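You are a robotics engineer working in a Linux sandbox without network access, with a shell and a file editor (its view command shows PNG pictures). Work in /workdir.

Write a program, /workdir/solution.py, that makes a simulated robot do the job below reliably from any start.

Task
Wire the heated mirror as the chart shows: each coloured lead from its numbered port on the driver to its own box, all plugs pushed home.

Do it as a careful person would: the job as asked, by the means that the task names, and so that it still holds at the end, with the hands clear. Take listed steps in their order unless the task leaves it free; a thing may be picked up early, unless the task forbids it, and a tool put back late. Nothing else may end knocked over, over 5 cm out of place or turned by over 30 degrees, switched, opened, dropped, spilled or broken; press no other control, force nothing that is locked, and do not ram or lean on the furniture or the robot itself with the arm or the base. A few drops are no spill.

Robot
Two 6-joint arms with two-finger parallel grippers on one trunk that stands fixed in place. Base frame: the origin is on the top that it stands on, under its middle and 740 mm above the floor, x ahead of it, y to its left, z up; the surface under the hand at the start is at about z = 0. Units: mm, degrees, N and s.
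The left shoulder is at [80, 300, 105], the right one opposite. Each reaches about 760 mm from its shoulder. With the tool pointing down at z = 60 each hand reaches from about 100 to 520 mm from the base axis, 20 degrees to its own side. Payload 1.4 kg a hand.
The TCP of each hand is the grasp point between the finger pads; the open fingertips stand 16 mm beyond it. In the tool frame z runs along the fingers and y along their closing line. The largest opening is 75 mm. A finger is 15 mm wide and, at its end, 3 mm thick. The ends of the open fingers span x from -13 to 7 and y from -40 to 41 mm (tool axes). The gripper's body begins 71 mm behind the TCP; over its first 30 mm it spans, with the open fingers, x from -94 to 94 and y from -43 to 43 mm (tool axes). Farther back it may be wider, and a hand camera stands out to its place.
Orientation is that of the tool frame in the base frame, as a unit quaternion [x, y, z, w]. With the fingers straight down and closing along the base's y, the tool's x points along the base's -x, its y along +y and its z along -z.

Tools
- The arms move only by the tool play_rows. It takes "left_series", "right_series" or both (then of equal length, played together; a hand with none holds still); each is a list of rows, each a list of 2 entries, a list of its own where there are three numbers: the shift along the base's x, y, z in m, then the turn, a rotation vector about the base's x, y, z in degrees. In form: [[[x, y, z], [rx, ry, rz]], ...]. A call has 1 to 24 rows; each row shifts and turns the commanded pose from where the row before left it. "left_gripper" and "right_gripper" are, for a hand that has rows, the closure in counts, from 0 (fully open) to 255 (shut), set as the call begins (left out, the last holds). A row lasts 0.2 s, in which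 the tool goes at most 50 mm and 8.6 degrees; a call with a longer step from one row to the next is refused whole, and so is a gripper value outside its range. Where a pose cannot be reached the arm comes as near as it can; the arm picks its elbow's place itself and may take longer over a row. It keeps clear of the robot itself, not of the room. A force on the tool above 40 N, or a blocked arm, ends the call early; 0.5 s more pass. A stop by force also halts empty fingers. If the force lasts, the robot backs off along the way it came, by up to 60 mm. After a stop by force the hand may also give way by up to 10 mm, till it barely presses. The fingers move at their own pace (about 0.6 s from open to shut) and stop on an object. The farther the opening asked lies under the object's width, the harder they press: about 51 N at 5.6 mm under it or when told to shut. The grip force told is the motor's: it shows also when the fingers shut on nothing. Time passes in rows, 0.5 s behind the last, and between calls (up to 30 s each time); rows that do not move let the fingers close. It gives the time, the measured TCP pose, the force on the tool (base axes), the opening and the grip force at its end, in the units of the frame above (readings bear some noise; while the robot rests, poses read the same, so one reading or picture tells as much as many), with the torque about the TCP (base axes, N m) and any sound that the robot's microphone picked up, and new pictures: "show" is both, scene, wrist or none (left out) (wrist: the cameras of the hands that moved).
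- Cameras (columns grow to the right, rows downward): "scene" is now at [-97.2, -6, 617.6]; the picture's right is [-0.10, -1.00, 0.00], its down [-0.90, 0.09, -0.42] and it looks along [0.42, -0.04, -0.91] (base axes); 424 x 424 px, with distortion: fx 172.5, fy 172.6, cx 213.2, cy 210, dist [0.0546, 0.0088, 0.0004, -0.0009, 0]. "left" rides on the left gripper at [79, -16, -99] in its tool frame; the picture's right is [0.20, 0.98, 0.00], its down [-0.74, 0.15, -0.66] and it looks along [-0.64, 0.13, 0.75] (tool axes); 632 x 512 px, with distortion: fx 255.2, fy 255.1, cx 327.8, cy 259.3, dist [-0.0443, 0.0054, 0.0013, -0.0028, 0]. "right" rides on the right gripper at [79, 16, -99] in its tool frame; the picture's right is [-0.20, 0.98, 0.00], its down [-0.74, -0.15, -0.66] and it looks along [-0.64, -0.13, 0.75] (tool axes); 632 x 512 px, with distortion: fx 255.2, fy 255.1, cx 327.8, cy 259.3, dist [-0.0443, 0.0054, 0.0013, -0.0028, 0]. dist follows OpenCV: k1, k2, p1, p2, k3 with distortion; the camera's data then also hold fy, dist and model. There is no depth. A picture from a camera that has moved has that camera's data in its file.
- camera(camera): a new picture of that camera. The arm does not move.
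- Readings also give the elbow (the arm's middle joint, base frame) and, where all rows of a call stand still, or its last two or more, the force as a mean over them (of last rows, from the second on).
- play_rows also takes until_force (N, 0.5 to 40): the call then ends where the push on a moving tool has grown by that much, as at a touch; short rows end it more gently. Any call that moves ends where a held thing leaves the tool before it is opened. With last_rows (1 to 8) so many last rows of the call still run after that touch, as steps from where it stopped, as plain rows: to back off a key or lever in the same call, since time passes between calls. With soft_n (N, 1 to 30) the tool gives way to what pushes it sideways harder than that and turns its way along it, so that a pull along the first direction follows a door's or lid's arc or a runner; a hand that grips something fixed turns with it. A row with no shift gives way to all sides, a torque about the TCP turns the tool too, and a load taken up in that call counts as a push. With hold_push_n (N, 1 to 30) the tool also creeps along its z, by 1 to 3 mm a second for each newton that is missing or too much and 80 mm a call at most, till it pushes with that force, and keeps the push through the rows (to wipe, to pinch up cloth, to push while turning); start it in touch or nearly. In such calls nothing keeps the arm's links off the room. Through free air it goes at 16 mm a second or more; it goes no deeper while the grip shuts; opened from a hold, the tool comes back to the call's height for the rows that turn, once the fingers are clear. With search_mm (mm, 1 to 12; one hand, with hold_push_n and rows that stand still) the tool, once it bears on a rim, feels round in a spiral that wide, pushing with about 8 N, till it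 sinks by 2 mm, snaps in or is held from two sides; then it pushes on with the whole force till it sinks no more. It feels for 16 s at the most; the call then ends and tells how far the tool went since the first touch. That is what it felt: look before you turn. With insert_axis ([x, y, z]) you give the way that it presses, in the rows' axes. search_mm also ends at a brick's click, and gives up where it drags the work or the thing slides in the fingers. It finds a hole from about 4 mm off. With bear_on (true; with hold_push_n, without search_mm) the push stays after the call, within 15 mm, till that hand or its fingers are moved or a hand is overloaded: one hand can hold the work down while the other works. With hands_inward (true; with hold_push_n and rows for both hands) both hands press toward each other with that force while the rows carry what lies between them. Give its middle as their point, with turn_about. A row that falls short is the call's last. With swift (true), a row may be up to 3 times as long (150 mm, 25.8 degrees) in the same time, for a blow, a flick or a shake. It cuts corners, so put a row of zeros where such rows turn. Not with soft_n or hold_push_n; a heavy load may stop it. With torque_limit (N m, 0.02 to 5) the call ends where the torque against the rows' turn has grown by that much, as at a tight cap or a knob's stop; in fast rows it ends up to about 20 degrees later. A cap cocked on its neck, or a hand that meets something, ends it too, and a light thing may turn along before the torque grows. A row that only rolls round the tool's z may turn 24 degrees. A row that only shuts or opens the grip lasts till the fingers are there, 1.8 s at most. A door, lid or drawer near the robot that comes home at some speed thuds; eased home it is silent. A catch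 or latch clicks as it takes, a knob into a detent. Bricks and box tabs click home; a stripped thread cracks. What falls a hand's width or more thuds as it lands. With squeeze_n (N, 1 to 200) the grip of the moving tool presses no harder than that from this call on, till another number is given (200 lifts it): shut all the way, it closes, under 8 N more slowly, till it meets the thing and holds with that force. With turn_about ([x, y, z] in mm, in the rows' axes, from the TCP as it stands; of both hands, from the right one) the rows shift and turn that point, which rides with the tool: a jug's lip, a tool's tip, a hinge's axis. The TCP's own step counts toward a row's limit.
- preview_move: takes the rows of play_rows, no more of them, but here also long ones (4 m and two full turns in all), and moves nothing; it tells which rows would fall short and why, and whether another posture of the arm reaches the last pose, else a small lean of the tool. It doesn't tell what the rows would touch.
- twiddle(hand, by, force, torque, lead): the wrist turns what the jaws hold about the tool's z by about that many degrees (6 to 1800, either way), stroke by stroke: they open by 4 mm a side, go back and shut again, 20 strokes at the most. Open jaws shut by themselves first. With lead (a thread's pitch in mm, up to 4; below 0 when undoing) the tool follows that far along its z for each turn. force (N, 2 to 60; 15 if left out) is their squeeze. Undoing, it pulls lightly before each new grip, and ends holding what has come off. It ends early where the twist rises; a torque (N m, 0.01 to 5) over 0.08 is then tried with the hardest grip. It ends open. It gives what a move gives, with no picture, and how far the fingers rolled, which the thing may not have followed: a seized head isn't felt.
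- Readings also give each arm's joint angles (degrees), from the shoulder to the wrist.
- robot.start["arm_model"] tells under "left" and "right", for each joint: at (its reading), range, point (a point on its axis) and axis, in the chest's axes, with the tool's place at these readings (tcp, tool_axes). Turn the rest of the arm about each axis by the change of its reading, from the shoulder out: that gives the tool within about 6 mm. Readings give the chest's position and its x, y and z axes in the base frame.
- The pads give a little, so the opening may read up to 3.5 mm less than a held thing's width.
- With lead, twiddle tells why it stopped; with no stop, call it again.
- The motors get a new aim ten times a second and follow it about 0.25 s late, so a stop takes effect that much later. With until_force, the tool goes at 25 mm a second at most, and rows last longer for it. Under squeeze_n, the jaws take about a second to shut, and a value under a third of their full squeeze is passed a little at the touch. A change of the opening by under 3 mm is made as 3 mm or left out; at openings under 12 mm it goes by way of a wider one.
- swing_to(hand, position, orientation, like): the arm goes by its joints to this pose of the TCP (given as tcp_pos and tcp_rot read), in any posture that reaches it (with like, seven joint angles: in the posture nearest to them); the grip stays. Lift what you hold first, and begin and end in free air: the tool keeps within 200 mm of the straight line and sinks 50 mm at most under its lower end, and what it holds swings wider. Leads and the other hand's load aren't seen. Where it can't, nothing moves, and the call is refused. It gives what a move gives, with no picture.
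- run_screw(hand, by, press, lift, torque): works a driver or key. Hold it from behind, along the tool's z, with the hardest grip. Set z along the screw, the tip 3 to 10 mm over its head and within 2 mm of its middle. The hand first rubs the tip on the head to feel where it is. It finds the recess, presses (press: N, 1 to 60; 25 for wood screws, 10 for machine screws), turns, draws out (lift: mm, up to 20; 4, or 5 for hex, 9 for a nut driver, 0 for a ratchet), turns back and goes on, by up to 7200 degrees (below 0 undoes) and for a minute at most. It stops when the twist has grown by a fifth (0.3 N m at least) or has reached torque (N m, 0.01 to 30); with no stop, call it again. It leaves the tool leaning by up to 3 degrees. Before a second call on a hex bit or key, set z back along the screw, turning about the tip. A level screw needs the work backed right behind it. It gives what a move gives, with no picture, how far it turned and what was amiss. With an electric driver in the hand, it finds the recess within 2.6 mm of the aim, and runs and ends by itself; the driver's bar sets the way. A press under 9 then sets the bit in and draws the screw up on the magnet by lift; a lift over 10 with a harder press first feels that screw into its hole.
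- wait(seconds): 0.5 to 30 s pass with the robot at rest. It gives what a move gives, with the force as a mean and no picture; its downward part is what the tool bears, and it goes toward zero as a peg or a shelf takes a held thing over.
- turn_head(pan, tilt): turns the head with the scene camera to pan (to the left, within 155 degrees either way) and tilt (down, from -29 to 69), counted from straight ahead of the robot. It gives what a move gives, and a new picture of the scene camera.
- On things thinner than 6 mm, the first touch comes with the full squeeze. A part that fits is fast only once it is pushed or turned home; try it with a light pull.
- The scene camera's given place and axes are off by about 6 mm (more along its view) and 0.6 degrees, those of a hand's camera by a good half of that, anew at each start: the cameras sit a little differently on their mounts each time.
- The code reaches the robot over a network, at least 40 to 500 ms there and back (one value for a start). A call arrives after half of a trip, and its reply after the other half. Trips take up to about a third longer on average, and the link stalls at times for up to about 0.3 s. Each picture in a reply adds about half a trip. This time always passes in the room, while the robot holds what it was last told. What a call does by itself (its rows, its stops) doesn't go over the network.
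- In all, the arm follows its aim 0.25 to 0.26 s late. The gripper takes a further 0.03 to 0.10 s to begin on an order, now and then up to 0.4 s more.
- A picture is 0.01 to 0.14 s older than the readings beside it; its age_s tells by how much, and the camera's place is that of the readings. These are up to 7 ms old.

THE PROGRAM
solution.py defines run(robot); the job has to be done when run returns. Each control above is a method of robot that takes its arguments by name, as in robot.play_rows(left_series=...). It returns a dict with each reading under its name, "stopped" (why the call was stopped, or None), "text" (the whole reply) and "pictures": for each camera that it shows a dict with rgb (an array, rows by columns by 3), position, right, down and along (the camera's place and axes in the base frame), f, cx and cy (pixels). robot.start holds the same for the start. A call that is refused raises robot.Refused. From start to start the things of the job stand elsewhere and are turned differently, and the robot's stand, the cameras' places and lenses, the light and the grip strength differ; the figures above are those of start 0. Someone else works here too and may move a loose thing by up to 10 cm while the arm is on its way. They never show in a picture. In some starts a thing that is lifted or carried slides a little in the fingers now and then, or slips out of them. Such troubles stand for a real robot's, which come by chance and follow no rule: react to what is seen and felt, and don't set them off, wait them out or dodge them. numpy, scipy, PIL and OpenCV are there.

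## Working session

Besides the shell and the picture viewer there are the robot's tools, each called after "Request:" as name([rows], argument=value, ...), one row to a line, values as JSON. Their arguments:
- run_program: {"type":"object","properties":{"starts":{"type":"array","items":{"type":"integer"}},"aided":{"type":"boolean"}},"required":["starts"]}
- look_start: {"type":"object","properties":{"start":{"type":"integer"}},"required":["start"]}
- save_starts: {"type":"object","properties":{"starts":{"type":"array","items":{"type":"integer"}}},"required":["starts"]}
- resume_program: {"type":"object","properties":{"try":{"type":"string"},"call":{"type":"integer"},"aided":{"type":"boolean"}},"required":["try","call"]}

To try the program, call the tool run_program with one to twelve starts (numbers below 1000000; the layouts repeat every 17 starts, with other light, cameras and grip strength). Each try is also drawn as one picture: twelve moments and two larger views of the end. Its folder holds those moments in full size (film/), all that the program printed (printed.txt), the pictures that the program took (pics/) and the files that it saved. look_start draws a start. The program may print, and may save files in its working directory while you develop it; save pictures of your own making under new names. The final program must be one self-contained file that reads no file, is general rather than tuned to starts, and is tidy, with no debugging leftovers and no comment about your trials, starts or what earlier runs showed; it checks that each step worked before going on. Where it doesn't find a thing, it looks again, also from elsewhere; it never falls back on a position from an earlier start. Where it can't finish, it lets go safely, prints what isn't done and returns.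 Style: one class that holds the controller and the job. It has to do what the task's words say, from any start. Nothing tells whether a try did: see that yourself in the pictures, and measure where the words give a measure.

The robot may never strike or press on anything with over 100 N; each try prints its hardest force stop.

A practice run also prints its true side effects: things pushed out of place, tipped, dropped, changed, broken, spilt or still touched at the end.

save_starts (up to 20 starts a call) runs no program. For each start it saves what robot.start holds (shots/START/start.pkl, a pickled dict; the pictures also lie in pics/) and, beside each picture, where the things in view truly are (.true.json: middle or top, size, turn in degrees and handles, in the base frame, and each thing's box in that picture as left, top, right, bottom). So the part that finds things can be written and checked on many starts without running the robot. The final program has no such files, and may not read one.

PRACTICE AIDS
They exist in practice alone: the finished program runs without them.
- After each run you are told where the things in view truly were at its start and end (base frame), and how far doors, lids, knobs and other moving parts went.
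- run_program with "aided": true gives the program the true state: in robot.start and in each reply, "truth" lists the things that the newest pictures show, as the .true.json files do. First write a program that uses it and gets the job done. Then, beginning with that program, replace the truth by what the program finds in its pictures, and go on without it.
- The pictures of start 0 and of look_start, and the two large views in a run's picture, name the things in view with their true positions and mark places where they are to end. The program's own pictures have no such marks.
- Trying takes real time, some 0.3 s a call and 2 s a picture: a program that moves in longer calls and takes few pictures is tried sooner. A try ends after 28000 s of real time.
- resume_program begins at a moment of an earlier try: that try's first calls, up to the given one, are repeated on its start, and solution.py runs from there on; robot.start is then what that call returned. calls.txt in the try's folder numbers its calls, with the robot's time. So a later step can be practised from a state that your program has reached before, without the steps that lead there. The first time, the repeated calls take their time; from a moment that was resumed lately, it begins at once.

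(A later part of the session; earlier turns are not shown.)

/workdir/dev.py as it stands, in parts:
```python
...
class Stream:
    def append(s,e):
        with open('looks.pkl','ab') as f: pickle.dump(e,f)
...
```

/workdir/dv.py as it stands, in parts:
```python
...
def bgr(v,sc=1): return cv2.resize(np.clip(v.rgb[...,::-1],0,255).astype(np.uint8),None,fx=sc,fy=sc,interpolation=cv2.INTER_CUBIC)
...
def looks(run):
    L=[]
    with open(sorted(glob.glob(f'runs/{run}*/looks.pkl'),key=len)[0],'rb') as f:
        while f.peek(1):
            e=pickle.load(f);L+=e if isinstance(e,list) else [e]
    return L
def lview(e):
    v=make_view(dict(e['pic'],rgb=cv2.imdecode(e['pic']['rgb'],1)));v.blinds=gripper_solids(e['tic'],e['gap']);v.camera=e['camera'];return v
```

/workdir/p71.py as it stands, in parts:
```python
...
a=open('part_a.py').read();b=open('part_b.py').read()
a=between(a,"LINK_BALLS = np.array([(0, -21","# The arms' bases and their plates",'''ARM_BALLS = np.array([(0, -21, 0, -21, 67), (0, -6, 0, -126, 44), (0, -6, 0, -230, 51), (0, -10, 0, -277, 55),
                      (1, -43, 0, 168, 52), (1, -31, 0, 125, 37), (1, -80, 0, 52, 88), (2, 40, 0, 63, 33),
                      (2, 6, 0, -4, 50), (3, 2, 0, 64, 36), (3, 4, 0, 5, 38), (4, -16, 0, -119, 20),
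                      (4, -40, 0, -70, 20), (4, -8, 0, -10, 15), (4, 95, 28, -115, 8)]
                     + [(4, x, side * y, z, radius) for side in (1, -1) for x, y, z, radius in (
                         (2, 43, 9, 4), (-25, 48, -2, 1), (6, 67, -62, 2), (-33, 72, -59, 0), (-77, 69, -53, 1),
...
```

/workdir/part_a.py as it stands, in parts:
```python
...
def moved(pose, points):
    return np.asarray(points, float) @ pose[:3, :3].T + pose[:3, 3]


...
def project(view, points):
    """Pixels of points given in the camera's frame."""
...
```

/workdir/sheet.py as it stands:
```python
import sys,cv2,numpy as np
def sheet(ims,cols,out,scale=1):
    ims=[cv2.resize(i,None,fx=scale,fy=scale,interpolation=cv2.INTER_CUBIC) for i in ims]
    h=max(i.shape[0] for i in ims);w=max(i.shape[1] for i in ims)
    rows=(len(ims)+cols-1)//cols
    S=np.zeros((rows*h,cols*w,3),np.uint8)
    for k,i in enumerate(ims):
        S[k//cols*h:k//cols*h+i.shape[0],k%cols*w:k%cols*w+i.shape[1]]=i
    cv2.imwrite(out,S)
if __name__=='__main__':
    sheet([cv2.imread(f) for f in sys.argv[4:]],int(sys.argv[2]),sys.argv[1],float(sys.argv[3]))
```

```bash
cd /workdir && grep -n "SETBACK\|TOW\|ADVANCE\|SEATED\|FAILED\|seek\| plan \|LAY\|INSPECT\|LOST" runs/043_start77/trace.txt | cut -c1-230 | sed -n 1,120p
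```

```text
4: 17   51   seek red calls 3 [-219.1 -995.7   11.1   -2.2 -174.2] [(270, -247, 15, -80.0, 90)]
6: 20   60   seek yellow calls 3 [ -65.9 -286.3   12.6    3.9 -173.5] [(249, -123, 15, -80.0, 90)]
8: 23   68   seek green calls 3 [ -11.   322.3   15.4    5.5 -157.6] [(283, 485, 15, -64.0, 90)]
10: 25   71   seek blue calls 2 [ -44.3  401.1   15.2    1.4 -157.1] [(244, 559, 15, -64.0, 90)]
11: 25   71 ADVANCE yellow 1
14: 34   83   seek yellow calls 2 [ -65.9 -286.2   12.6   -1.8 -173. ] [(249, -123, 15, -80.0, 90)]
15: 34   83  plan yellow 1 from [ -65.9 -286.2 -173. ] [3.6 1.8 inf 2.  inf 4.4 inf inf 2.9 3.2 3.2 inf inf 4.6] 1 [10. 75. 60.]
18: 38  101  plan yellow 1 from [ -65.6 -292.5 -173.4] [3.7 2.5 inf 2.  inf 4.4 inf inf 2.9 3.2 3.2 inf inf 4.4] 3 [10. 75. 60.]
25: 46  114 LAY yellow left 1 [10. 75. 60.]
31: 63  137 ADVANCE yellow 1
33: 65  141   seek yellow calls 2 [ 6.1 69.7 21.5 -4.8 86.3] [(305, 237, 19, 177.0, 90)]
34: 65  141  plan yellow 1 from [ 6.1 69.7 86.3] [1.1 2.2 2.4 2.4 inf 1.5 3.3 inf inf inf inf 2.3 inf inf] 0 END lean 0
37: 67  150  plan yellow 1 from [ 4.5 70.  85.1] [1.2 2.2 2.4 2.4 inf 1.5 3.3 inf inf inf inf inf inf inf] 0 END lean 0
66:104  208 SEATED 1 [298.9 171.5   3.9]
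67:108  219 ADVANCE yellow LAMP A
70:114  229   seek yellow calls 2 [ -68.9 -304.5   15.8    3.8  -89.2] [(247, -141, 15, 3.0, 89)]
71:114  229  plan yellow LAMP A from [ -68.9 -304.5  -89.2] [3.2 inf inf inf inf inf inf inf 2.7 3.  3.  inf inf inf] 8 [-80. -60. 132.]
74:116  236  plan yellow LAMP A from [ -70.2 -301.   -89.7] [3.3 inf inf inf inf 4.2 inf inf 3.4 3.  3.  inf inf inf] 9 [-50. -60. 120.]
80:122  249 LAY yellow right 8 [-80. -60. 132.]
86:138  269 ADVANCE yellow LAMP A
88:142  282   seek yellow calls 4 [-117.9  -49.1   18.5    0.5  143. ] [(188, 113, 19, -124.0, 90)]
89:142  282  plan yellow LAMP A from [-117.9  -49.1  143. ] [inf 1.6 1.9 1.8 inf inf 2.9 2.  2.8 3.1 3.1 2.8 3.1 4.1] 1 [-20. 150.  84.]
92:144  289  plan yellow LAMP A from [-117.6  -48.7  142.9] [inf 2.3 1.9 1.8 inf inf 3.  2.1 2.8 3.1 3.1 2.8 3.1 4.2] 3 [-20. 150.  84.]
98:149  301 LAY yellow left 1 [-20. 150.  84.]
104:162  317 ADVANCE yellow LAMP A
106:164  321   seek yellow calls 2 [-21.9 150.6  18.9   3.5  54.5] [(274, 317, 19, 148.0, 90)]
107:164  321  plan yellow LAMP A from [-21.9 150.6  54.5] [0.6 inf inf inf inf 1.5 inf inf inf inf inf inf inf inf] 0 END lean 0
110:166  330  plan yellow LAMP A from [-21.9 150.9  54.7] [1.6 inf inf inf inf 1.5 3.3 inf inf inf inf inf inf inf] 5 END lean 0
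132:195  379 SEATED LAMP A [298.2 171.5   3.5]
133:199  391 ADVANCE green 4
136:209  401   seek green calls 2 [  -7.8  320.8   14.5   -0.2 -157. ] [(283, 485, 15, -64.0, 90)]
137:209  401  plan green 4 from [  -7.8  320.8 -157. ] [inf 2.2 2.5 2.5 inf inf inf inf inf inf inf inf inf inf] 1 [ -35.  -60. -108.]
140:211  407  plan green 4 from [  -7.7  319.9 -157.4] [inf 2.9 2.5 2.5 inf inf inf inf inf inf inf inf inf inf] 3 [  -5.  -30. -108.]
146:217  418 LAY green left 1 [ -35.  -60. -108.]
152:232  438 ADVANCE green 4
154:234  442   seek green calls 2 [-34.6 -55.4  19.3   4.9 -99.1] [(271, 110, 19, -8.0, 88)]
155:234  442  plan green 4 from [-34.6 -55.4 -99.1] [1.1 inf 2.5 inf 2.1 2.7 3.4 inf 2.2 inf 2.4 inf inf inf] 0 END lean -20
158:236  450  plan green 4 from [ -34.4  -55.5 -100.4] [1.8 inf 2.5 inf 2.1 2.7 3.4 inf inf inf 2.4 inf inf inf] 0 END lean -20
187:273  509 SEATED 4 [297.9 171.3   3.8]
188:277  519 ADVANCE green LAMP B
191:283  528   seek green calls 2 [-40.1 316.1  13.7   1.   84.8] [(251, 478, 15, 177.0, 90)]
192:283  528  plan green LAMP B from [-40.1 316.1  84.8] [5.6 inf inf inf 6.9 6.6 5.3 inf inf inf inf inf inf inf] 6 [ -95.  -60. -120.]
195:285  539  plan green LAMP B from [-38.  313.8  84.5] [5.6 inf inf inf inf 6.6 inf inf inf inf inf inf inf inf] 0 [  10. -150.   12.]
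198:288  552  plan green LAMP B from [-40.3 315.4  84.3] [6.3 inf inf inf inf 6.6 inf inf inf inf inf inf inf inf] 0 [  10. -150.   12.]
204:294  565 LAY green left 0 [  10. -150.   12.]
210:311  587 ADVANCE green LAMP B
212:313  590   seek green calls 2 [  -0.4 -155.2   22.1    7.3   23.7] [(309, 13, 22, -61.0, 81)]
213:313  590  plan green LAMP B from [  -0.4 -155.2   23.7] [2.7 3.7 4.  7.  3.7 3.7 inf 0.8 inf inf inf 1.8 1.8 inf] 7 END lean 0
216:317  609  plan green LAMP B from [   0.2 -154.1   28.9] [2.7 3.7 inf 7.  3.7 3.7 inf 1.5 inf inf inf 1.8 1.8 inf] 7 END lean 0
227:330  629 FAILED LAMP B [298.6 170.7   3.7]
228:330  629 LAY green right 7 [  10. -120.  -12.]
234:340  642 ADVANCE green LAMP B
236:345  656   seek green calls 5 [  -0.6 -116.7   21.3   12.9   27.9] [(308, 50, 21, -59.0, 78)]
237:345  656  plan green LAMP B from [  -0.6 -116.7   27.9] [3.6 4.  4.2 inf 4.6 4.6 5.3 1.3 inf inf inf 1.8 inf inf] 7 END lean 0
240:349  675  plan green LAMP B from [  -0.  -116.8   28.4] [3.6 4.  4.2 inf 4.6 4.6 5.3 2.  inf inf inf 1.8 2.2 inf] 11 END lean 0
262:375  717 SEATED LAMP B [298.8 170.4   3.7]
263:378  724 ADVANCE blue 2
266:389  737   seek blue calls 2 [ -39.3  397.2   13.8   -0.6 -157. ] [(244, 559, 15, -64.0, 90)]
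267:389  737  plan blue 2 from [ -39.3  397.2 -157. ] [inf 1.6 1.9 1.8 inf inf inf inf inf inf inf inf inf inf] 1 [ -95.  -15. -108.]
270:391  745  plan blue 2 from [ -38.7  396.5 -156.9] [inf 2.3 1.9 1.8 inf inf inf inf inf inf inf inf inf inf] 3 [ -80.  -30. -120.]
276:397  757 LAY blue left 1 [ -95.  -15. -108.]
282:413  778 ADVANCE blue 2
284:415  783   seek blue calls 2 [ -95.7  -11.4   19.6    7.  -104.6] [(208, 150, 21, -13.0, 87)]
285:415  783  plan blue 2 from [ -95.7  -11.4 -104.6] [0.5 inf 1.9 inf 1.5 1.5 2.8 inf 1.8 inf 1.8 inf inf inf] 0 END lean 0
288:417  792  plan blue 2 from [ -96.   -11.6 -108.5] [1.2 1.6 1.9 inf inf 1.5 inf inf inf inf 1.8 inf inf inf] 0 END lean 0
313:450  848 SEATED 2 [298.2 170.8   3.8]
314:454  858 ADVANCE blue SENSOR
317:462  867   seek blue calls 2 [-66.5 387.7  12.4   0.8  92.7] [(220, 551, 15, -175.0, 90)]
318:462  867  plan blue SENSOR from [-66.5 387.7  92.7] [4.7 inf inf inf 5.7 5.7 inf inf inf inf inf inf inf inf] 0 [ -80.  -60. -120.]
321:464  875  plan blue SENSOR from [-67.  387.8  92.5] [5.4 inf inf inf 5.7 5.7 inf inf inf inf inf inf inf inf] 0 [ -80.  -60. -120.]
327:470  887 LAY blue left 0 [ -80.  -60. -120.]
333:489  913 ADVANCE blue SENSOR
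335:491  916   seek blue calls 2 [-14.1 -92.7  20.4   1.1 -23.3] [(293, 73, 22, -111.0, 90)]
336:491  916  plan blue SENSOR from [-14.1 -92.7 -23.3] [1.7 inf inf inf 2.7 2.7 inf 2.3 1.2 3.  0.8 3.6 3.1 3.9] 10 END lean 10
339:495  936  plan blue SENSOR from [-16.  -94.6 -25.1] [1.7 inf inf inf 2.7 2.7 inf 2.3 1.2 2.9 1.5 3.6 3.1 3.8] 8 END lean 30
411:570 1042 SEATED SENSOR [298.  170.3   3.5]
412:573 1049 ADVANCE red 3
416:588 1070   seek red calls 6 [-220.2 -998.1   10.6    9.4 -169.9] [(270, -247, 15, -80.0, 90)]
417:588 1070  plan red 3 from [-220.2 -998.1 -169.9] [inf inf inf inf inf inf inf inf inf inf inf inf inf inf] 0 END lean -10
418:588 1070 NOTE TOW red [-220.2 -998.1 -169.9]
420:590 1077 SETBACK no hand can take the red plug or its cord
421:591 1080 ADVANCE red 3
424:597 1090   seek red calls 6 [-215.8 -998.9   11.2   -2.4 -179.3] [(270, -247, 15, -80.0, 90)]
425:597 1090  plan red 3 from [-215.8 -998.9 -179.3] [inf inf inf inf inf inf inf inf inf inf inf inf inf inf] 0 END lean -10
426:597 1090 NOTE TOW red [-215.8 -998.9 -179.3]
428:599 1097 SETBACK no hand can take the red plug or its cord
429:600 1100 ADVANCE red 3
432:606 1110   seek red calls 6 [-220.2 -996.8   12.5    8.8 -170.2] [(270, -247, 15, -80.0, 90)]
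433:606 1110  plan red 3 from [-220.2 -996.8 -170.2] [inf inf inf inf inf inf inf inf inf inf inf inf inf inf] 0 END lean -10
434:606 1110 NOTE TOW red [-220.2 -996.8 -170.2]
436:608 1117 SETBACK no hand can take the red plug or its cord
437:609 1120 ADVANCE red 3
440:615 1130   seek red calls 6 [-219.2 -996.4   12.9   10.7 -167.4] [(270, -247, 15, -80.0, 90)]
441:615 1130  plan red 3 from [-219.2 -996.4 -167.4] [inf inf inf inf inf inf inf inf inf inf inf inf inf inf] 0 END lean -10
442:615 1130 NOTE TOW red [-219.2 -996.4 -167.4]
444:617 1137 SETBACK no hand can take the red plug or its cord
445:618 1140 ADVANCE red 3
448:624 1150   seek red calls 6 [-221.2 -999.2    9.8   -5.2  179.1] [(270, -247, 15, -80.0, 90)]
449:624 1150  plan red 3 from [-221.2 -999.2  179.1] [inf inf inf inf inf inf inf inf inf inf inf inf inf inf] 0 END lean -10
450:624 1150 NOTE TOW red [-221.2 -999.2  179.1]
452:626 1157 SETBACK no hand can take the red plug or its cord
453:627 1160 ADVANCE red 3
457:636 1178   seek red calls 9 [ -55.3 -370.3   15.4    3.4 -172.9] [(263, -206, 15, -80.0, 90)]
458:636 1178  plan red 3 from [ -55.3 -370.3 -172.9] [inf inf inf inf inf inf inf inf 1.9 2.2 2.5 inf inf 3.1] 8 [-65.   0. 132.]
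461:638 1185  plan red 3 from [ -57.2 -370.8 -172.6] [inf inf inf inf inf inf inf inf 2.6 2.2 2.5 inf inf 3.3] 9 [-65.   0. 132.]
467:644 1197 LAY red right 8 [-65.   0. 132.]
473:658 1215 ADVANCE red 3
475:662 1228   seek red calls 4 [-65.1  -5.8  18.7  -1.3 110.3] [(238, 159, 19, -157.0, 87)]
476:662 1228  plan red 3 from [-65.1  -5.8 110.3] [inf 1.9 2.2 2.1 inf inf 3.6 0.7 inf inf inf 2.1 inf inf] 7 END lean 20
479:666 1248  plan red 3 from [-65.5  -5.  109.4] [inf 1.8 2.1 2.  inf inf inf 1.4 inf inf inf inf inf inf] 7 END lean 20
504:698 1299 SEATED 3 [298.2 170.8   3.3]
505:701 1306 ADVANCE red HEATER
508:712 1322   seek red calls 2 [ -51.7 -391.8   15.5   -0.8  -83.9] [(269, -227, 15, 9.0, 90)]
509:712 1322  plan red HEATER from [ -51.7 -391.8  -83.9] [inf inf inf inf 6.  inf inf 4.8 2.8 2.7 3.6 inf 6.5 3.7] 9 [-50.  15. 132.]
512:714 1330  plan red HEATER from [ -55.  -391.3  -83. ] [inf inf inf inf 6.  inf inf 4.8 2.8 3.4 3.6 inf 6.5 3.7] 8 [-50. -15. 132.]
518:720 1342 LAY red right 9 [-50.  15. 132.]
524:738 1366 ADVANCE red HEATER
526:742 1378   seek red calls 4 [-50.   17.4  19.1  -2.3  80.8] [(253, 182, 19, 173.0, 90)]
527:742 1378  plan red HEATER from [-50.   17.4  80.8] [inf 0.9 2.4 0.8 inf 1.4 3.4 1.9 inf inf inf 3.  inf inf] 3 END lean 10
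530:744 1386  plan red HEATER from [-49.8  17.5  79.9] [inf 0.9 2.5 1.5 inf 1.2 3.5 2.  inf inf inf 3.1 inf inf] 1 END lean 20
```

```bash
cd /workdir && cat show.py; sed -n 1,5p runs/043_start77/trace.txt | cut -c1-200; sed -n 412,417p runs/043_start77/trace.txt | cut -c1-200; sed -n 453,457p runs/043_start77/trace.txt | cut -c1-200
```

```text
# show.py run n1 n2 ... : hand pictures with fitted mirror drawn
import sys
from dv import *
ims=[];run=None
for a in sys.argv[1:]:
    if '_' in a: L=looks(a);continue
    e=min([e for e in L if e['hand']!='scene'],key=lambda e:abs(e['n']-int(a)));v=lview(e);im=bgr(v)
    drawmirror(im,v,inv(e['camera'])@e['mirror'],1)
    if e['held']: drawplug(im,v,e['tic']@e['held']['pose'],e['held']['colour'],1)
    cv2.putText(im,'%d %s %s'%(e['n'],e['hand'],e['reg']),(5,20),0,.6,(255,0,255),2);ims.append(im[:400,40:600])
sheet(ims,min(len(ims),3),'v/a.png')
  9   20     look l 442 0.94  corr [ 5.   0.8  1.1  0.3  1.9 -1.1] F [-0.1, 0.9, -0.1] gap 74.9
 14   36     look r 430 0.90  corr [ 2.1  2.6  5.7  0.6  0.7 -0.8] F [-4.2, -7.2, -3.3] gap 74.9
 17   51     look r 0 0.00 NOREG corr [-0.  0. -0.  0.  0.  0.] F [-0.5, 10.3, -5.5] gap 27.6
 17   51   seek red calls 3 [-219.1 -995.7   11.1   -2.2 -174.2] [(270, -247, 15, -80.0, 90)]
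 20   60     look r 364 0.90  corr [-6.   1.7 -3.2 -0.6 -0.7  0.1] F [2.5, -0.4, 0.7] gap 27.6
573 1049 ADVANCE red 3
582 1056  endings 3 [0.9 inf inf inf 1.4 1.5 inf 0.7 inf 1.9 inf 1.3 inf 2.1] [-10   0   0   0 -10   0   0  20   0  30   0  10   0   0] calls 9
584 1063     look r 0 0.00 NOREG corr [ 0.  0. -0. -0.  0.  0.] F [-0.3, 4.0, -2.1] gap 28.0
588 1070     look r 0 0.00 NOREG corr [ 0.  0. -0. -0.  0.  0.] F [-0.8, 2.2, -2.0] gap 28.0
588 1070   seek red calls 6 [-220.2 -998.1   10.6    9.4 -169.9] [(270, -247, 15, -80.0, 90)]
588 1070  plan red 3 from [-220.2 -998.1 -169.9] [inf inf inf inf inf inf inf inf inf inf inf inf inf inf] 0 END lean -10
627 1160 ADVANCE red 3
629 1163     look r 0 0.00 NOREG corr [ 0.  0. -0. -0.  0.  0.] F [0.5, 4.2, -1.8] gap 28.0
633 1170     look r 0 0.00 NOREG corr [-0.  0.  0.  0.  0. -0.] F [0.2, 3.3, -1.0] gap 28.0
636 1178     look r 129 0.82  corr [-1.5  2.7 -2.9 -0.7 -0.9  0.1] F [6.5, 3.6, 3.6] gap 28.0
636 1178   seek red calls 9 [ -55.3 -370.3   15.4    3.4 -172.9] [(263, -206, 15, -80.0, 90)]
```

```bash
cd /workdir && cat dv.py | head -40; cat > t78.py <<'EOF'
from dv import *
L=looks('043_start77');ims=[]
for n in (17,588):
    e=min([e for e in L if e['hand']!='scene'],key=lambda e:abs(e['n']-n));v=lview(e);im=bgr(v)
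    p=project(v,moved(inv(e['camera'])@e['mirror'],(-220,-998,10)));cv2.circle(im,tuple(int(x) for x in p),22,(255,0,255),1);ims.append(im)
e=[e for e in L if e['hand']=='scene'][-1];print(e['n'])
im=cv2.imdecode(e['pic']['rgb'],1)[...,::-1];ims.append(cv2.resize(im,(512,512)))
cv2.imwrite('v/a.png',np.hstack(ims))
EOF
python3 t78.py
```

```text
import pickle,json,time,glob
from part_a import *
import part_a as A
from sheet import sheet
np.set_printoptions(precision=1,suppress=True,linewidth=170)
def bgr(v,sc=1): return cv2.resize(np.clip(v.rgb[...,::-1],0,255).astype(np.uint8),None,fx=sc,fy=sc,interpolation=cv2.INTER_CUBIC)
def dots(im,uv,sc,col,r=1):
    for u in uv: cv2.circle(im,tuple(((u+.5)*sc-.5).round().astype(int)),r,col,-1)
def drawplug(im,v,pose,c,sc):
    dots(im,project(v,moved(pose,plug_outline(v,pose,c)[:,:3])),sc,(255,0,255));dots(im,project(v,moved(pose,[[A.BODY[0]+PIN_LENGTH[c],0,0]])),sc,(255,255,0),2)
def drawmirror(im,v,pose,sc): dots(im,project(v,moved(pose,mirror_outline(v,pose)[:,:3])),sc,(0,200,0))
def p6(T): return np.r_[T[:3,3],Rotation.from_matrix(T[:3,:3]).as_euler('xyz',degrees=True)]
def tcp(o,h): return frame(Rotation.from_quat(o[h+'_tcp_rot']).as_matrix(),o[h+'_tcp_pos'])
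def looks(run):
    L=[]
    with open(sorted(glob.glob(f'runs/{run}*/looks.pkl'),key=len)[0],'rb') as f:
        while f.peek(1):
            e=pickle.load(f);L+=e if isinstance(e,list) else [e]
    return L
def lview(e):
    v=make_view(dict(e['pic'],rgb=cv2.imdecode(e['pic']['rgb'],1)));v.blinds=gripper_solids(e['tic'],e['gap']);v.camera=e['camera'];return v
631
```

View /workdir/v/a.png

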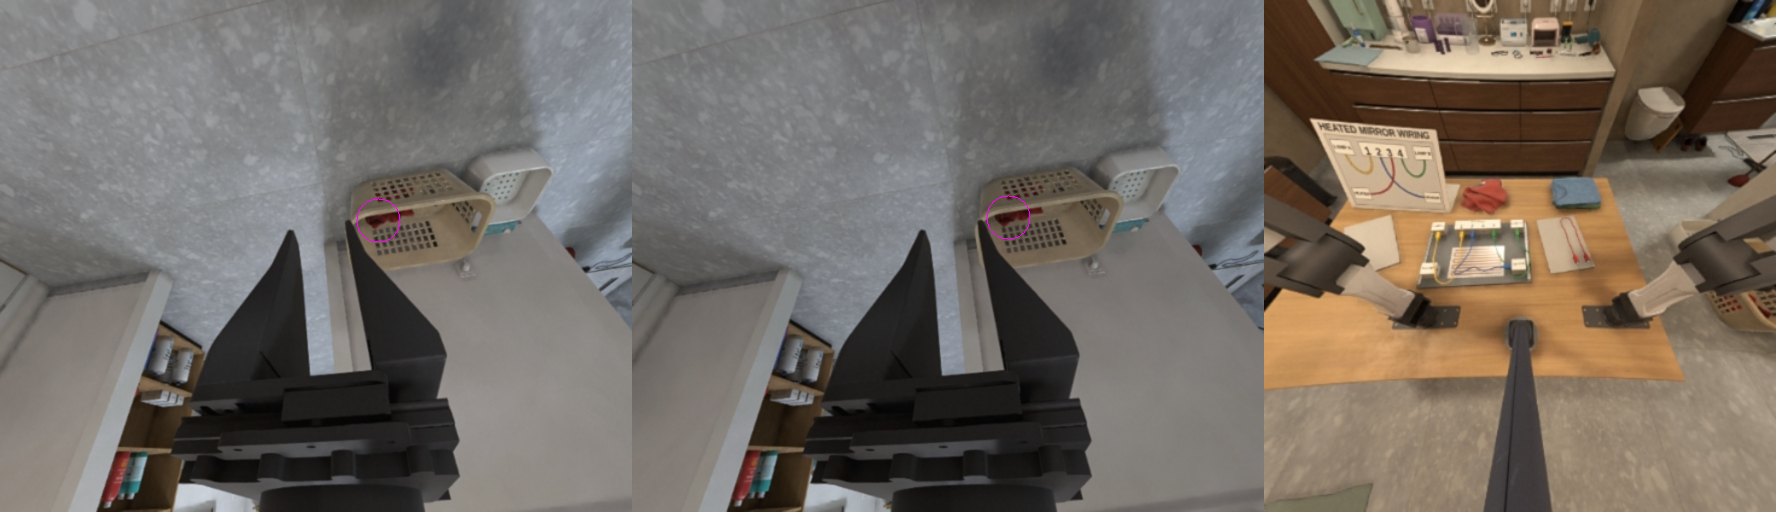

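```bash
cd /workdir && for s in 75 84 82 78 74; do echo "== $s"; grep -n -B7 -A3 "SETBACK [a-z]\|STOP" runs/043_start$s/trace.txt | grep -v "    look" | cut -c1-200; done
```

```text
== 75
405-619  984    haul ok 5 maxlag 6
407-620  984    at [-40.    2.   35.7  -9.6  -0.4   0.3] true [-37.3   2.4  37. ] 87 held [-0.7  0.7 -0.4 -0.1]  
409-622  986    at [-33.7  -0.4   4.4 -10.4   0.5  -0.3] true [-31.6  -0.5   5. ] 87 held [-1.   0.7 -0.8  1. ]  
411-624  987    at [-29.8  -0.9   0.7 -10.5   0.2  -0.2] true [-27.3  -1.6   2. ] 87 held [-0.4  0.6  0.4  1.3]  
412:660  987 SETBACK the free hand cannot hold the mirror
413-660  987 LAY blue right 8 [-35.   0. -72.]
414-666 1000    haul ok 5 maxlag 5
--
472-767 1109    push 16   
474-768 1109    at [ -2.9  -0.1   0.1 -19.9  -1.1   0.3] true [-1.  -0.1  0. ] 92 held [-0.8  0.   1.6 -3.1]  
475-779 1116    push 24   reduced 9
477-780 1116    at [ -2.9  -0.2   0.2 -19.9  -1.    0.3] true [-0.   0.1  0. ] 92 held [-0.9  0.   1.5 -2.8]  
478-790 1116    push 33  NOROOM reduced 8
479:826 1116 SETBACK the free hand cannot hold the mirror
481-828 1127    at [ -3.1  -0.3  -0.1 -19.7  -6.8   1.8] true [-0.   0.1  0. ] 93 held [-0.1 -0.2  0.2 -0.8]  
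482-829 1129    STUCK
== 84
357-521  791    at [-14.1   0.4   0.5  10.3   0.    0.2] true [-12.2   0.    1. ] 91 held [-1.1  0.7 -1.6 -5.7]  
358-524  797    push 14   
360-525  797    at [-5.4  0.4 -0.4  9.9 -0.3  0.5] true [-3.2  0.   0. ] 91 held none  
361-527  803    push 20   
363-528  803    at [-4.6  0.5 -0.5  9.9 -0.6  0.2] true [-2.2  0.   0. ] 92 held none  
364:530  806 STOP stopped in row 13 (right hand): the arm was blocked; the commanded pose is now the measured one
365-530  806 HEARD snap
366-530  806    push 26 snap  
367-530  806 SEATED SENSOR [274.5 130.8   1.5]
--
477-689 1031    plug [248.4  52.4  19.2   0.    2.5  72.6] [(250, 45, 19, 162.0, 89)]
480-694 1036   took left 3 gap 12.2 calls 5  [-4.4  0.  -5.1]
481-694 1036    slacken gap 12.2 [-28.1 -74.9  18.8   0.1   0.6  71.3]
482-694 1036 INSERT red left 3 HEATER lean 30 mirror [274.1 128.1   1.5] [(279, 121, 27, -90.0, 0)]
483-699 1042    haul SNAG 4 maxlag 22
484:702 1046 SETBACK the left hand was held back, as by a cord
485-704 1053 ADVANCE red HEATER
487-706 1059   seek red calls 2 [-11.5 -49.2  20.8   9.4  52.8] [(267, 71, 20, 144.0, 82)]
--
503-731 1118    plug [258.1  95.9  19.   -0.   -3.2  71. ] [(261, 88, 19, 160.0, 88)]
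505-734 1122   took left 3 gap 12.2 calls 3  [-3.6  0.  -5.5]
506-734 1122    slacken gap 12.2 [-16.3 -32.3  18.9   0.5   2.7  69.5]
507-734 1122 INSERT red left 3 HEATER lean 30 mirror [274.7 127.8   1.5] [(279, 121, 27, -90.0, 0)]
508-739 1128    haul SNAG 4 maxlag 34
509:742 1132 SETBACK the left hand was held back, as by a cord
510-744 1139 ADVANCE red HEATER
512-746 1145   seek red calls 2 [-17.5 -34.5  20.6   1.6  78. ] [(260, 87, 23, 168.0, 92)]
== 82
29- 68  148    plug [ 284.7  149.8   15.5    0.     5.4 -177.6] [(281, 140, 15, -89.0, 90)]
30- 68  148  plan green 4 from [ -6.1 345.2 178.1] [inf 2.9 3.1 3.1 inf inf 4.  inf inf inf 2.8 inf inf inf] 10 [-35. -75. -84.]
32- 70  153    plug [ 282.2  149.1   17.1    0.     8.5 -175.1] [(281, 140, 15, -89.0, 90)]
36: 78  160 SETBACK something keeps the fingers from the green plug
37- 80  168 ADVANCE green 4
39- 82  172   seek green calls 2 [-15.4 340.2  13.4  -0.5 177.7] [(281, 140, 15, -89.0, 90)]
--
42- 86  190    plug [ 285.3  150.1   14.9    0.     3.  -177.1] [(281, 140, 15, -89.0, 90)]
43- 86  190  plan green 4 from [ -5.9 345.6 178.6] [inf 2.9 3.1 3.1 inf inf 4.1 inf inf inf 3.6 inf inf inf] 1 [ -80.   60. -144.]
45- 88  196    plug [ 283.9  148.9   17.1    0.     6.7 -174.4] [(281, 140, 15, -89.0, 90)]
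48: 94  201 SETBACK something keeps the fingers from the green plug
49- 96  209 ADVANCE green 4
51- 98  213   seek green calls 2 [-15.5 340.2  13.7   2.8 178. ] [(281, 140, 15, -89.0, 90)]
--
430-638 1081    haul ok 3 maxlag 3
432-639 1081    at [-25.4   1.   51.2   0.2  16.4  -0.2] true [-21.6   1.3  49.5] 89 held [-8.3  0.5  3.7 15.6] INSECURE [ 3.3 -0.2 -6.9] 
433-640 1083 TEXT ['right hand out of reach, approached as far as the arm can: row 4 (row 4: joint 6 at its end (1 is at the shoulder); short by 11.0 mm and 4.0 degrees)']
435-641 1083    at [-14.7  -1.3  22.    0.7   6.3   0.4] true [-10.2  -1.4  20.5] 100 held [-9.3  0.5  4.4 17.8] INSECURE [ 4.3 -0.1 -7.1] 
436-642 1085 TEXT ['right hand out of reach, approached as far as the arm can: row 4 (row 4: joint 6 at its end (1 is at the shoulder); short by 4.0 mm and 1.0 degrees)']
437:643 1087 SETBACK the right arm cannot reach its goal
438-645 1094 ADVANCE red 3
440-647 1099   seek red calls 2 [-70.   12.8  19.2   4.8  98.9] [(246, -191, 20, -166.0, 90)]
--
550-794 1321    at [-14.   -0.1   0.6  -9.8  -0.4   0.1] true [-13.6   0.8   2. ] 90 held [ 1.3  0.  -0.7  0.6]  
551-797 1328    push 14   
553-798 1328    at [-4.  -0.5  0.7 -9.7 -0.1  0.2] true [-3.6  0.3  2. ] 89 held none  
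554-800 1334    push 20   
556-801 1334    at [-3.3 -0.4  0.7 -9.7 -0.1  0.3] true [-3.6  0.3  2. ] 89 held none  
557:803 1337 STOP stopped in row 12 (left hand): the arm was blocked; the commanded pose is now the measured one
558-803 1337    push 26   
560-804 1337    at [ -4.7  -0.5   2.3 -10.    3.9  -0.2] true [-3.6  0.3  3. ] 85 held none  
== 78
149-217  342    at [-12.6   0.2   1.3   0.3   0.1  -0.2] true [-16.1  -0.7   4. ] 77 held [1.1 0.8 0.1 1.1]  
150-220  350    push 16   
152-221  350    at [-3.1  0.9  3.5  0.4  0.2  0.2] true [-5.9  0.4  6. ] 76 held [ 2.3  0.9 -0.8  1.3]  
153-223  355    push 22   
155-224  355    at [-2.8  1.2  3.1  0.9 -0.7  0.2] true [-5.9  0.4  6. ] 77 held [ 1.3  0.9 -0.2  1.3]  
156:226  359 STOP stopped in row 13 (left hand): the arm was blocked; the commanded pose is now the measured one
157-226  359    push 30   
159-227  359    at [-3.2  1.4  3.9  1.1  1.9 -0.1] true [-5.2 -0.5  7. ] 75 held [ 1.1  1.  -0.3  1.2]  
--
303-438  722    at [-20.3   0.7  49.6  -0.8  21.7   0. ] true [-23.3  -0.9  48.5] 87 held [ 1.   1.2  3.  20.6] INSECURE [-2.4 -1.1 -9.5] 
304-439  724 TEXT ['right hand out of reach, approached as far as the arm can: row 4 (row 4: joint 6 at its end (1 is at the shoulder); short by 10.0 mm and 6.0 degrees)']
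306-440  724    at [-21.1   4.   21.3  -0.3  -0.3  -0.9] true [-13.7   2.3  19.5] 102 held [-10.5   1.5   6.7  13.8] INSECURE [ 7.  -1.2 -9.2] 
307-443  729 ADVANCE green LAMP B
308-444  730 TEXT ['right hand out of reach, approached as far as the arm can: row 1 (row 1: joint 6 at its end (1 is at the shoulder); short by 25.0 mm and 2.0 degrees)']
309:444  730 SETBACK the right hand did not arrive
310-445  734 ADVANCE green LAMP B
312-447  739   seek green calls 2 [   2.3 -134.2   19.7   -6.1  -61.2] [(245, -132, 25, 68.0, 73)]
== 74
495-731 1116   took left 4 gap 12.2 calls 5 REGRIP [-4.8  0.  -4.8]
496-733 1121    push 16   
498-734 1121    at [-0.8  1.3  1.1 30.2  0.5  0.1] true [-0.5 -1.4  2. ] 89 held [-1.1  1.   0.8 -2.7]  
499-736 1126    push 22   
501-737 1126    at [-0.3  1.3  0.5 30.2 -0.5 -0.1] true [-0.5 -1.4  1. ] 90 held none  
502:740 1130 STOP stopped in row 11 (left hand): the force on the tool passed its limit at 40 N (the readings are from after the stop); the commanded pose is now the measured one
503-740 1130    push 30   reduced 1
505-741 1130    at [ 0.7  1.3  1.1 30.4  1.1  0.1] true [1.  0.6 2. ] 88 held none  
--
512-752 1142   took left 4 gap 12.2 calls 7 REGRIP [-5.4  0.  -5. ]
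513-754 1148    push 16   
515-755 1148    at [-0.9  0.5  1.1 30.6  0.2 -0.3] true [-0.   0.1  1. ] 89 held [-1.2  0.5  1.4 -1.2]  
516-757 1153    push 24   
518-758 1153    at [-0.8  1.4 -0.2 30.5  0.4  0.1] true [-0.   0.1  0. ] 92 held [-1.   0.6  1.7 -6.1]  
519:760 1157 STOP stopped in row 10 (left hand): the force on the tool passed its limit at 40 N (the readings are from after the stop); the commanded pose is now the measured one
520-760 1157    push 33   
522-761 1157    at [-0.2  1.3  0.2 30.5 -1.8 -2.1] true [-0.   0.1  1. ] 91 held [-0.4  0.6  1.1 -2.6]  
--
528-770 1168   took left 4 gap 12.2 calls 5 REGRIP [-3.8  0.  -4.9]
529-772 1173    push 16   
531-773 1173    at [-0.3 -0.2  0.9 30.6  0.4  0.2] true [0.7 0.5 2. ] 88 held [ 0.1 -0.1  1.  -1.6]  
532-775 1179    push 24   
534-776 1179    at [-0.1  0.1  0.4 30.3 -0.2  0.1] true [0.7 0.5 1. ] 90 held none  
535:778 1182 STOP stopped in row 10 (left hand): the force on the tool passed its limit at 40 N (the readings are from after the stop); the commanded pose is now the measured one
536-778 1182    push 33   
538-779 1182    at [-0.   0.   0.8 29.5  4.2  1.8] true [0.7 0.5 2. ] 88 held none  
--
541-782 1187    STUCK
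544-788 1193   took left 4 gap 12.2 calls 5 REGRIP [-3.2  0.  -3.1]
545-790 1198    push 16   
547-791 1198    at [-0.9  0.4  1.4 30.2  0.9 -0.1] true [0.7 0.1 2. ] 88 held [-2.   0.2  2.2 -0.4]  
548:793 1202 STOP stopped in row 10 (left hand): the force on the tool passed its limit at 40 N (the readings are from after the stop); the commanded pose is now the measured one
549-793 1202 HEARD snap
550-793 1202    push 28 snap  
551-793 1202 SEATED SENSOR [226.4   6.8 -14.7]
```

```bash
cd /workdir && echo == 74; sed -n 455,556p runs/043_start74/trace.txt | grep -v "    look" | cut -c1-190; echo == 75; sed -n 385,530p runs/043_start75/trace.txt | grep -v "    look" | cut -c1-190
```

```text
== 74
683 1045 ADVANCE blue SENSOR
685 1048   seek blue calls 2 [-46.2  66.4  18.3   0.7 -94.6] [(206, 66, 19, -15.0, 90)]
685 1048  plan blue SENSOR from [-46.2  66.4 -94.6] [4.2 inf 5.4 inf 2.9 5.2 inf inf 4.4 inf 4.6 inf inf inf] 4 END lean 30
687 1056    plug [ 203.5   64.4   18.5    0.     0.1 -105.7] [(206, 66, 19, -15.0, 90)]
687 1056  plan blue SENSOR from [-46.9  66.9 -95.2] [4.3 inf 5.5 inf 3.6 5.3 inf inf 4.5 inf 4.7 inf inf inf] 4 END lean 30
689 1062    plug [ 203.6   65.5   18.9    0.     1.4 -104.9] [(206, 66, 19, -15.0, 90)]
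692 1066   took left 4 gap 12.1 calls 3  [-6.1  0.  -3.6]
692 1066    slacken gap 12.1 [-47.8  67.2  18.6  -0.5   0.  -94.7]
692 1066 INSERT blue left 4 SENSOR lean 30 mirror [237.5 -10.  -10.4] [(242, -6, 27, -100.0, 0)]
698 1072    haul ok 5 maxlag 6
699 1072    at [-39.8   2.5  34.3  29.9   0.8   0.2] true [-36.7   2.4  34. ] 89 held [-0.6  0.5  0.5 -1.5]  
701 1074    at [-36.8   0.7   3.9  30.    0.1  -0.2] true [-33.4   0.9   4. ] 90 held [-1.2  0.5  0.5 -3.1]  
703 1075    at [-32.6  -0.9  -2.7  29.9   0.6  -0.3] true [-29.1  -0.3  -3. ] 89 held [-0.9  0.5  0.6 -2.1]  
708 1085    braced right [  12.1 -158.1   14.2] tilt 1 calls 5
710 1086    at [-19.5   1.1   2.5  30.2  -0.2  -0.3] true [-16.3   1.9   2. ] 90 held [-0.7  0.4  0.5 -1.6]  
712 1087    at [-15.8  -0.2   1.   30.1  -0.1  -0.4] true [-12.    0.6   1. ] 90 held [-1.1  0.3  0.5 -3. ]  
715 1094    push 14   
716 1094    at [-5.   0.3  1.3 30.6 -0.4 -0.1] true [-1.8  0.4  1. ] 90 held [-0.7  0.4  0.4 -2.8]  
718 1100    push 20   
719 1100    at [-4.3  0.3  1.2 30.4 -0.5 -0.4] true [-0.8  0.6  1. ] 90 held [-0.9  0.4  0.4 -2.7]  
721 1105    push 26   
722 1105    at [-3.   0.7  0.2 30.5 -0.7 -0. ] true [0.2 0.8 0. ] 92 held none  
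724 1108    at [-1.9 -1.1 -1.3 29.6 -4.7 -1.5] true [-0.6 -0.4  0. ] 93 held [ 2.4 -1.3 -1.7 -2.5]  
725 1110    STUCK
731 1116   took left 4 gap 12.2 calls 5 REGRIP [-4.8  0.  -4.8]
733 1121    push 16   
734 1121    at [-0.8  1.3  1.1 30.2  0.5  0.1] true [-0.5 -1.4  2. ] 89 held [-1.1  1.   0.8 -2.7]  
736 1126    push 22   
737 1126    at [-0.3  1.3  0.5 30.2 -0.5 -0.1] true [-0.5 -1.4  1. ] 90 held none  
740 1130 STOP stopped in row 11 (left hand): the force on the tool passed its limit at 40 N (the readings are from after the stop); the commanded pose is now the measured one
740 1130    push 30   reduced 1
741 1130    at [ 0.7  1.3  1.1 30.4  1.1  0.1] true [1.  0.6 2. ] 88 held none  
743 1133    at [ 0.7  1.1 -0.7 28.6 -3.1 -0.5] true [-0.   0.1  0. ] 93 held [-0.2  0.6  0.4 -4.1]  
744 1136    STUCK
752 1142   took left 4 gap 12.2 calls 7 REGRIP [-5.4  0.  -5. ]
754 1148    push 16   
755 1148    at [-0.9  0.5  1.1 30.6  0.2 -0.3] true [-0.   0.1  1. ] 89 held [-1.2  0.5  1.4 -1.2]  
757 1153    push 24   
758 1153    at [-0.8  1.4 -0.2 30.5  0.4  0.1] true [-0.   0.1  0. ] 92 held [-1.   0.6  1.7 -6.1]  
760 1157 STOP stopped in row 10 (left hand): the force on the tool passed its limit at 40 N (the readings are from after the stop); the commanded pose is now the measured one
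760 1157    push 33   
761 1157    at [-0.2  1.3  0.2 30.5 -1.8 -2.1] true [-0.   0.1  1. ] 91 held [-0.4  0.6  1.1 -2.6]  
763 1159    at [-0.2  1.1 -0.  29.7 -5.8 -3.2] true [0.4 1.5 0. ] 92 held [-0.2  0.5  0.5 -0.1]  
764 1162    STUCK
770 1168   took left 4 gap 12.2 calls 5 REGRIP [-3.8  0.  -4.9]
772 1173    push 16   
773 1173    at [-0.3 -0.2  0.9 30.6  0.4  0.2] true [0.7 0.5 2. ] 88 held [ 0.1 -0.1  1.  -1.6]  
775 1179    push 24   
776 1179    at [-0.1  0.1  0.4 30.3 -0.2  0.1] true [0.7 0.5 1. ] 90 held none  
778 1182 STOP stopped in row 10 (left hand): the force on the tool passed its limit at 40 N (the readings are from after the stop); the commanded pose is now the measured one
778 1182    push 33   
779 1182    at [-0.   0.   0.8 29.5  4.2  1.8] true [0.7 0.5 2. ] 88 held none  
781 1185    at [-0.7 -0.1 -0.3 28.3  0.3  1.3] true [1.7 0.4 1. ] 91 held none  
782 1187    STUCK
788 1193   took left 4 gap 12.2 calls 5 REGRIP [-3.2  0.  -3.1]
790 1198    push 16   
791 1198    at [-0.9  0.4  1.4 30.2  0.9 -0.1] true [0.7 0.1 2. ] 88 held [-2.   0.2  2.2 -0.4]  
793 1202 STOP stopped in row 10 (left hand): the force on the tool passed its limit at 40 N (the readings are from after the stop); the commanded pose is now the measured one
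793 1202 HEARD snap
793 1202    push 28 snap  
793 1202 SEATED SENSOR [226.4   6.8 -14.7]
797 1211 INSPECT
801 1223    depth green LAMP B 1.4
803 1225    depth green LAMP B 1.0
== 75
590  937 FAILED SENSOR [ 337.8 -139.4   -9.5]
592  944 LAY blue right 10 [-50.   0. -96.]
598  950    haul ok 5 maxlag 4
599  950    at [-15.7   0.3  47.6  -0.4   1.5   0.1] true [-15.1  -0.8  48.5] 72 held [ -0.4   1.1  -2.1 -13. ] INSECURE [-6.3 -0.9 -2.5] 
601  952    at [-11.2  -0.6  11.5  -0.1   2.5  -0.3] true [-9.7 -1.2 13.5] 73 held [ -0.3   0.9  -2.2 -12.3]  
604  956 ADVANCE blue SENSOR
606  959   seek blue calls 2 [-41.9 -42.4  21.   15.1 -42.3] [(269, -182, 21, 35.0, 79)]
606  959  plan blue SENSOR from [-41.9 -42.4 -42.3] [inf inf inf inf inf inf inf 2.8 1.5 3.1 2.  3.9 2.  4.3] 8 END lean -10
608  968    plug [ 289.6 -173.3   20.7    0.     9.   -53. ] [(269, -182, 21, 35.0, 79)]
608  968  plan blue SENSOR from [-42.5 -41.8 -43.5] [inf inf inf inf 3.8 inf inf 2.8 2.2 3.1 1.7 4.  2.  4.3] 10 END lean -20
610  974    plug [ 289.9 -173.4   20.2    0.     7.5  -53.3] [(269, -182, 21, 35.0, 79)]
613  978   took right 8 gap 12.1 calls 3  [-4.9  0.  -5. ]
613  978    slacken gap 12.1 [-42.6 -42.   20.2  -0.    7.3 -43.8]
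613  978 INSERT blue right 8 SENSOR lean -10 mirror [ 338.7 -139.    -9.4] [(318, -148, 27, -102.0, 0)]
619  984    haul ok 5 maxlag 6
620  984    at [-40.    2.   35.7  -9.6  -0.4   0.3] true [-37.3   2.4  37. ] 87 held [-0.7  0.7 -0.4 -0.1]  
622  986    at [-33.7  -0.4   4.4 -10.4   0.5  -0.3] true [-31.6  -0.5   5. ] 87 held [-1.   0.7 -0.8  1. ]  
624  987    at [-29.8  -0.9   0.7 -10.5   0.2  -0.2] true [-27.3  -1.6   2. ] 87 held [-0.4  0.6  0.4  1.3]  
660  987 SETBACK the free hand cannot hold the mirror
660  987 LAY blue right 8 [-35.   0. -72.]
666 1000    haul ok 5 maxlag 5
667 1000    at [-17.7  -3.1  48.3   0.   -0.8   0.2] true [-16.1  -3.1  49.5] 88 held [-1.6  1.1 -2.   0.7]  
669 1001    at [-12.1  -0.1  13.4   0.5   0.3   0.1] true [-9.9 -0.7 14.5] 87 held [0.5 0.2 2.  1.1]  
674 1013 ADVANCE blue SENSOR
676 1017   seek blue calls 2 [-19.3 -22.6  20.9  12.6 -33.7] [(296, -167, 20, 43.0, 84)]
676 1017  plan blue SENSOR from [-19.3 -22.6 -33.7] [inf inf inf inf 3.8 inf inf 3.  2.  3.3 inf 4.1 2.  4.4] 12 END lean -20
678 1026    plug [ 316.7 -157.7   20.7    0.    12.1  -45.8] [(296, -167, 20, 43.0, 84)]
678 1026  plan blue SENSOR from [-19.  -22.4 -36.3] [inf inf inf inf 3.8 inf inf 3.  2.  3.3 inf 4.1 2.7 4.3] 8 END lean -10
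680 1032    plug [ 316.6 -157.6   20.2   -0.     8.5  -45.7] [(296, -167, 20, 43.0, 84)]
683 1036   took right 12 gap 12.1 calls 3  [-4.6  0.  -5.1]
683 1036    slacken gap 12.1 [-19.2 -22.   20.6  -0.   10.6 -36.3]
683 1036 INSERT blue right 12 SENSOR lean -20 mirror [ 338.9 -138.9   -9.5] [(318, -148, 27, -102.0, 0)]
689 1042    haul ok 5 maxlag 4
690 1042    at [-42.4   5.5  38.4 -14.8   1.8   0.5] true [-40.1   5.9  39. ] 90 held [-0.2 -0.2 -0.4 -4.9]  
692 1044    at [-36.   -2.5   2.9 -20.   -0.6   0.5] true [-33.3  -1.9   3. ] 92 held [-0.6 -0.2  0.4 -5.5]  
694 1045    at [-29.1   0.6   0.3 -20.1  -0.2   0.1] true [-26.7   0.6   1. ] 92 held [-1.1 -0.   0.8 -6.2]  
723 1060    braced left [-29.4 158.2  16.6] tilt 1 calls 29
725 1061    at [-21.3   0.8   0.3 -20.    0.3  -0.3] true [-18.7   1.2   0. ] 92 held [-0.2 -0.4 -0.2 -4.7]  
727 1062    at [-17.2   0.6   1.  -19.8   0.3  -0.2] true [-14.6   1.1   1. ] 92 held [-0.  -0.4 -0.3 -4.8]  
730 1070    push 14   
731 1070    at [-11.8   0.    1.  -20.1   1.6  -0.5] true [-9.2  0.2  1. ] 90 held [-0.1 -0.3 -0.3 -4.1]  
733 1072    at [-21.2  -0.4   2.3 -20.1   0.8  -0.2] true [-19.4   0.1   2. ] 91 held [-0.  -0.4 -0.2 -3.9]  
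733 1072    FREE
733 1072    felt -2.0 depth 1.4
735 1073    at [-21.1  -0.1   2.8 -20.2   0.9  -0.3] true [-17.3  -0.5   2. ] 91 held [-1.  -0.2  0.7 -3.8]  
737 1074    at [-16.4   0.6   1.8 -20.3   0.8  -0.4] true [-12.4   0.5   1. ] 92 held [-1.  -0.   0.6 -4.1]  
740 1082    push 16   
741 1082    at [ -7.5   0.4   1.4 -20.    0.7  -0.2] true [-4.1  0.2  0. ] 92 held [-1.6  0.2  1.3 -4.4]  
744 1088    push 22   reduced 1
745 1088    at [ -7.3   0.2   1.8 -20.1   1.3   0.1] true [-3.  -0.5  1. ] 91 held [-1.6  0.2  1.3 -4.4]  
754 1092 TEXT ['right hand out of reach, approached as far as the arm can: row 9 (row 9: joint 4 at its end (1 is at the shoulder); short by 6.0 mm and 2.0 degrees)']
755 1094    push 30   reduced 8
756 1094    at [ -7.6   0.6   1.5 -19.6   1.   -0.7] true [-4.1  0.2  0. ] 91 held [-1.6  0.1  1.2 -3.8]  
758 1096    at [ -7.5   0.3  -0.1 -19.1  -3.3   0.2] true [-4.1  0.2 -1. ] 95 held [-1.7  0.2  1.5 -3.7]  
759 1098    STUCK
765 1104   took right 12 gap 12.1 calls 5 REGRIP [-5.3  0.  -4.3]
767 1109    push 16   
768 1109    at [ -2.9  -0.1   0.1 -19.9  -1.1   0.3] true [-1.  -0.1  0. ] 92 held [-0.8  0.   1.6 -3.1]  
779 1116    push 24   reduced 9
780 1116    at [ -2.9  -0.2   0.2 -19.9  -1.    0.3] true [-0.   0.1  0. ] 92 held [-0.9  0.   1.5 -2.8]  
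790 1116    push 33  NOROOM reduced 8
826 1116 SETBACK the free hand cannot hold the mirror
828 1127    at [ -3.1  -0.3  -0.1 -19.7  -6.8   1.8] true [-0.   0.1  0. ] 93 held [-0.1 -0.2  0.2 -0.8]  
829 1129    STUCK
833 1140 ADVANCE blue SENSOR
833 1140  plan blue SENSOR from [ -85.  -112.8  -90. ] [ inf  inf  inf  inf 10.4  inf  inf  inf  1.9  5.5  1.5  inf  2.   6.2] 10 END lean -20
841 1156   took right 10 gap 12.1 calls 3 REGRIP [-4.9  0.  -4.3]
841 1156 INSERT blue right 10 SENSOR lean -20 mirror [ 337.2 -138.5   -9.5] [(318, -148, 27, -102.0, 0)]
870 1171    braced left [-29.8 120.4  12.8] tilt 0 calls 29
872 1176 HEARD snap
872 1176    push 14 snap  
872 1176 SEATED SENSOR [ 337.4 -139.    -9.6]
876 1185 ADVANCE red 3
883 1192  endings 3 [0.8 inf inf inf 1.4 inf inf 0.5 inf inf inf 1.  1.  inf] [-20   0   0   0 -10   0   0   0   0   0   0  10   0   0] calls 7
885 1196   seek red calls 2 [  10.4 -436.1   13.9   -1.9  178.7] [(239, -573, 15, -102.0, 90)]
885 1196  plan red 3 from [  10.4 -436.1  178.7] [inf inf inf inf inf inf inf inf 2.2 inf 2.4 inf inf inf] 8 [-65.  30. 156.]
887 1203    plug [ 274.6 -569.4   14.9    0.     0.4  170.5] [(239, -573, 15, -102.0, 90)]
887 1203  plan red 3 from [   9.5 -434.9 -180. ] [inf inf inf inf inf inf inf inf 2.9 inf 2.4 inf inf inf] 10 [-65.  30. 156.]
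889 1209    plug [ 274.3 -569.6   15.7    0.     0.2  169.7] [(239, -573, 15, -102.0, 90)]
894 1213   took right 8 gap 12.2 calls 5  [-4.7  0.  -4.3]
894 1213    slacken gap 12.2 [   8.6 -435.3   15.7    0.2    0.   178.9]
895 1214 LAY red right 8 [-65.  30. 156.]
905 1226    haul ok 9 maxlag 6
906 1226    at [-22.7   3.   52.1   0.6   1.5  -0.3] true [-22.    2.4  53.5] 90 held [0.3 0.5 0.7 0.6]  
908 1228    at [-11.5   1.2  11.5  -0.   -0.1   0.2] true [-10.8   0.6  12.5] 91 held [ 1.2  0.1  2.1 -1.2]  
911 1232 ADVANCE red 3
913 1235   seek red calls 2 [-65.3  28.6  20.2   9.1 122.4] [(260, -106, 20, -157.0, 86)]
913 1235  plan red 3 from [-65.3  28.6 122.4] [inf 1.6 inf 2.  inf inf inf 0.5 1.6 1.9 inf 1.5 1.5 2.8] 7 END lean 0
915 1243    plug [278.7 -98.9  18.7   0.    1.5 115. ] [(260, -106, 20, -157.0, 86)]
915 1243  plan red 3 from [-65.3  28.9 124.6] [inf 1.7 inf 1.8 inf inf inf 1.2 1.6 1.9 2.4 1.5 1.5 2.8] 7 END lean 0
917 1248    plug [279.  -99.   18.9   0.    1.3 115.5] [(260, -106, 20, -157.0, 86)]
920 1251   took right 7 gap 12.1 calls 3  [-4.9  0.  -4.3]
920 1251    slacken gap 12.1 [-64.3  29.3  18.7  -0.3   0.1 125. ]
920 1251 INSERT red right 7 3 lean 0 mirror [ 338.7 -138.4   -9.6] [(318, -148, 27, -102.0, 0)]
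929 1262    haul ok 8 maxlag 6
930 1262    at [-40.2  -2.6  38.4   0.3   0.3   0.2] true [-41.3  -1.9  40. ] 87 held [-0.1 -0.3  0.3 -0. ]  
```

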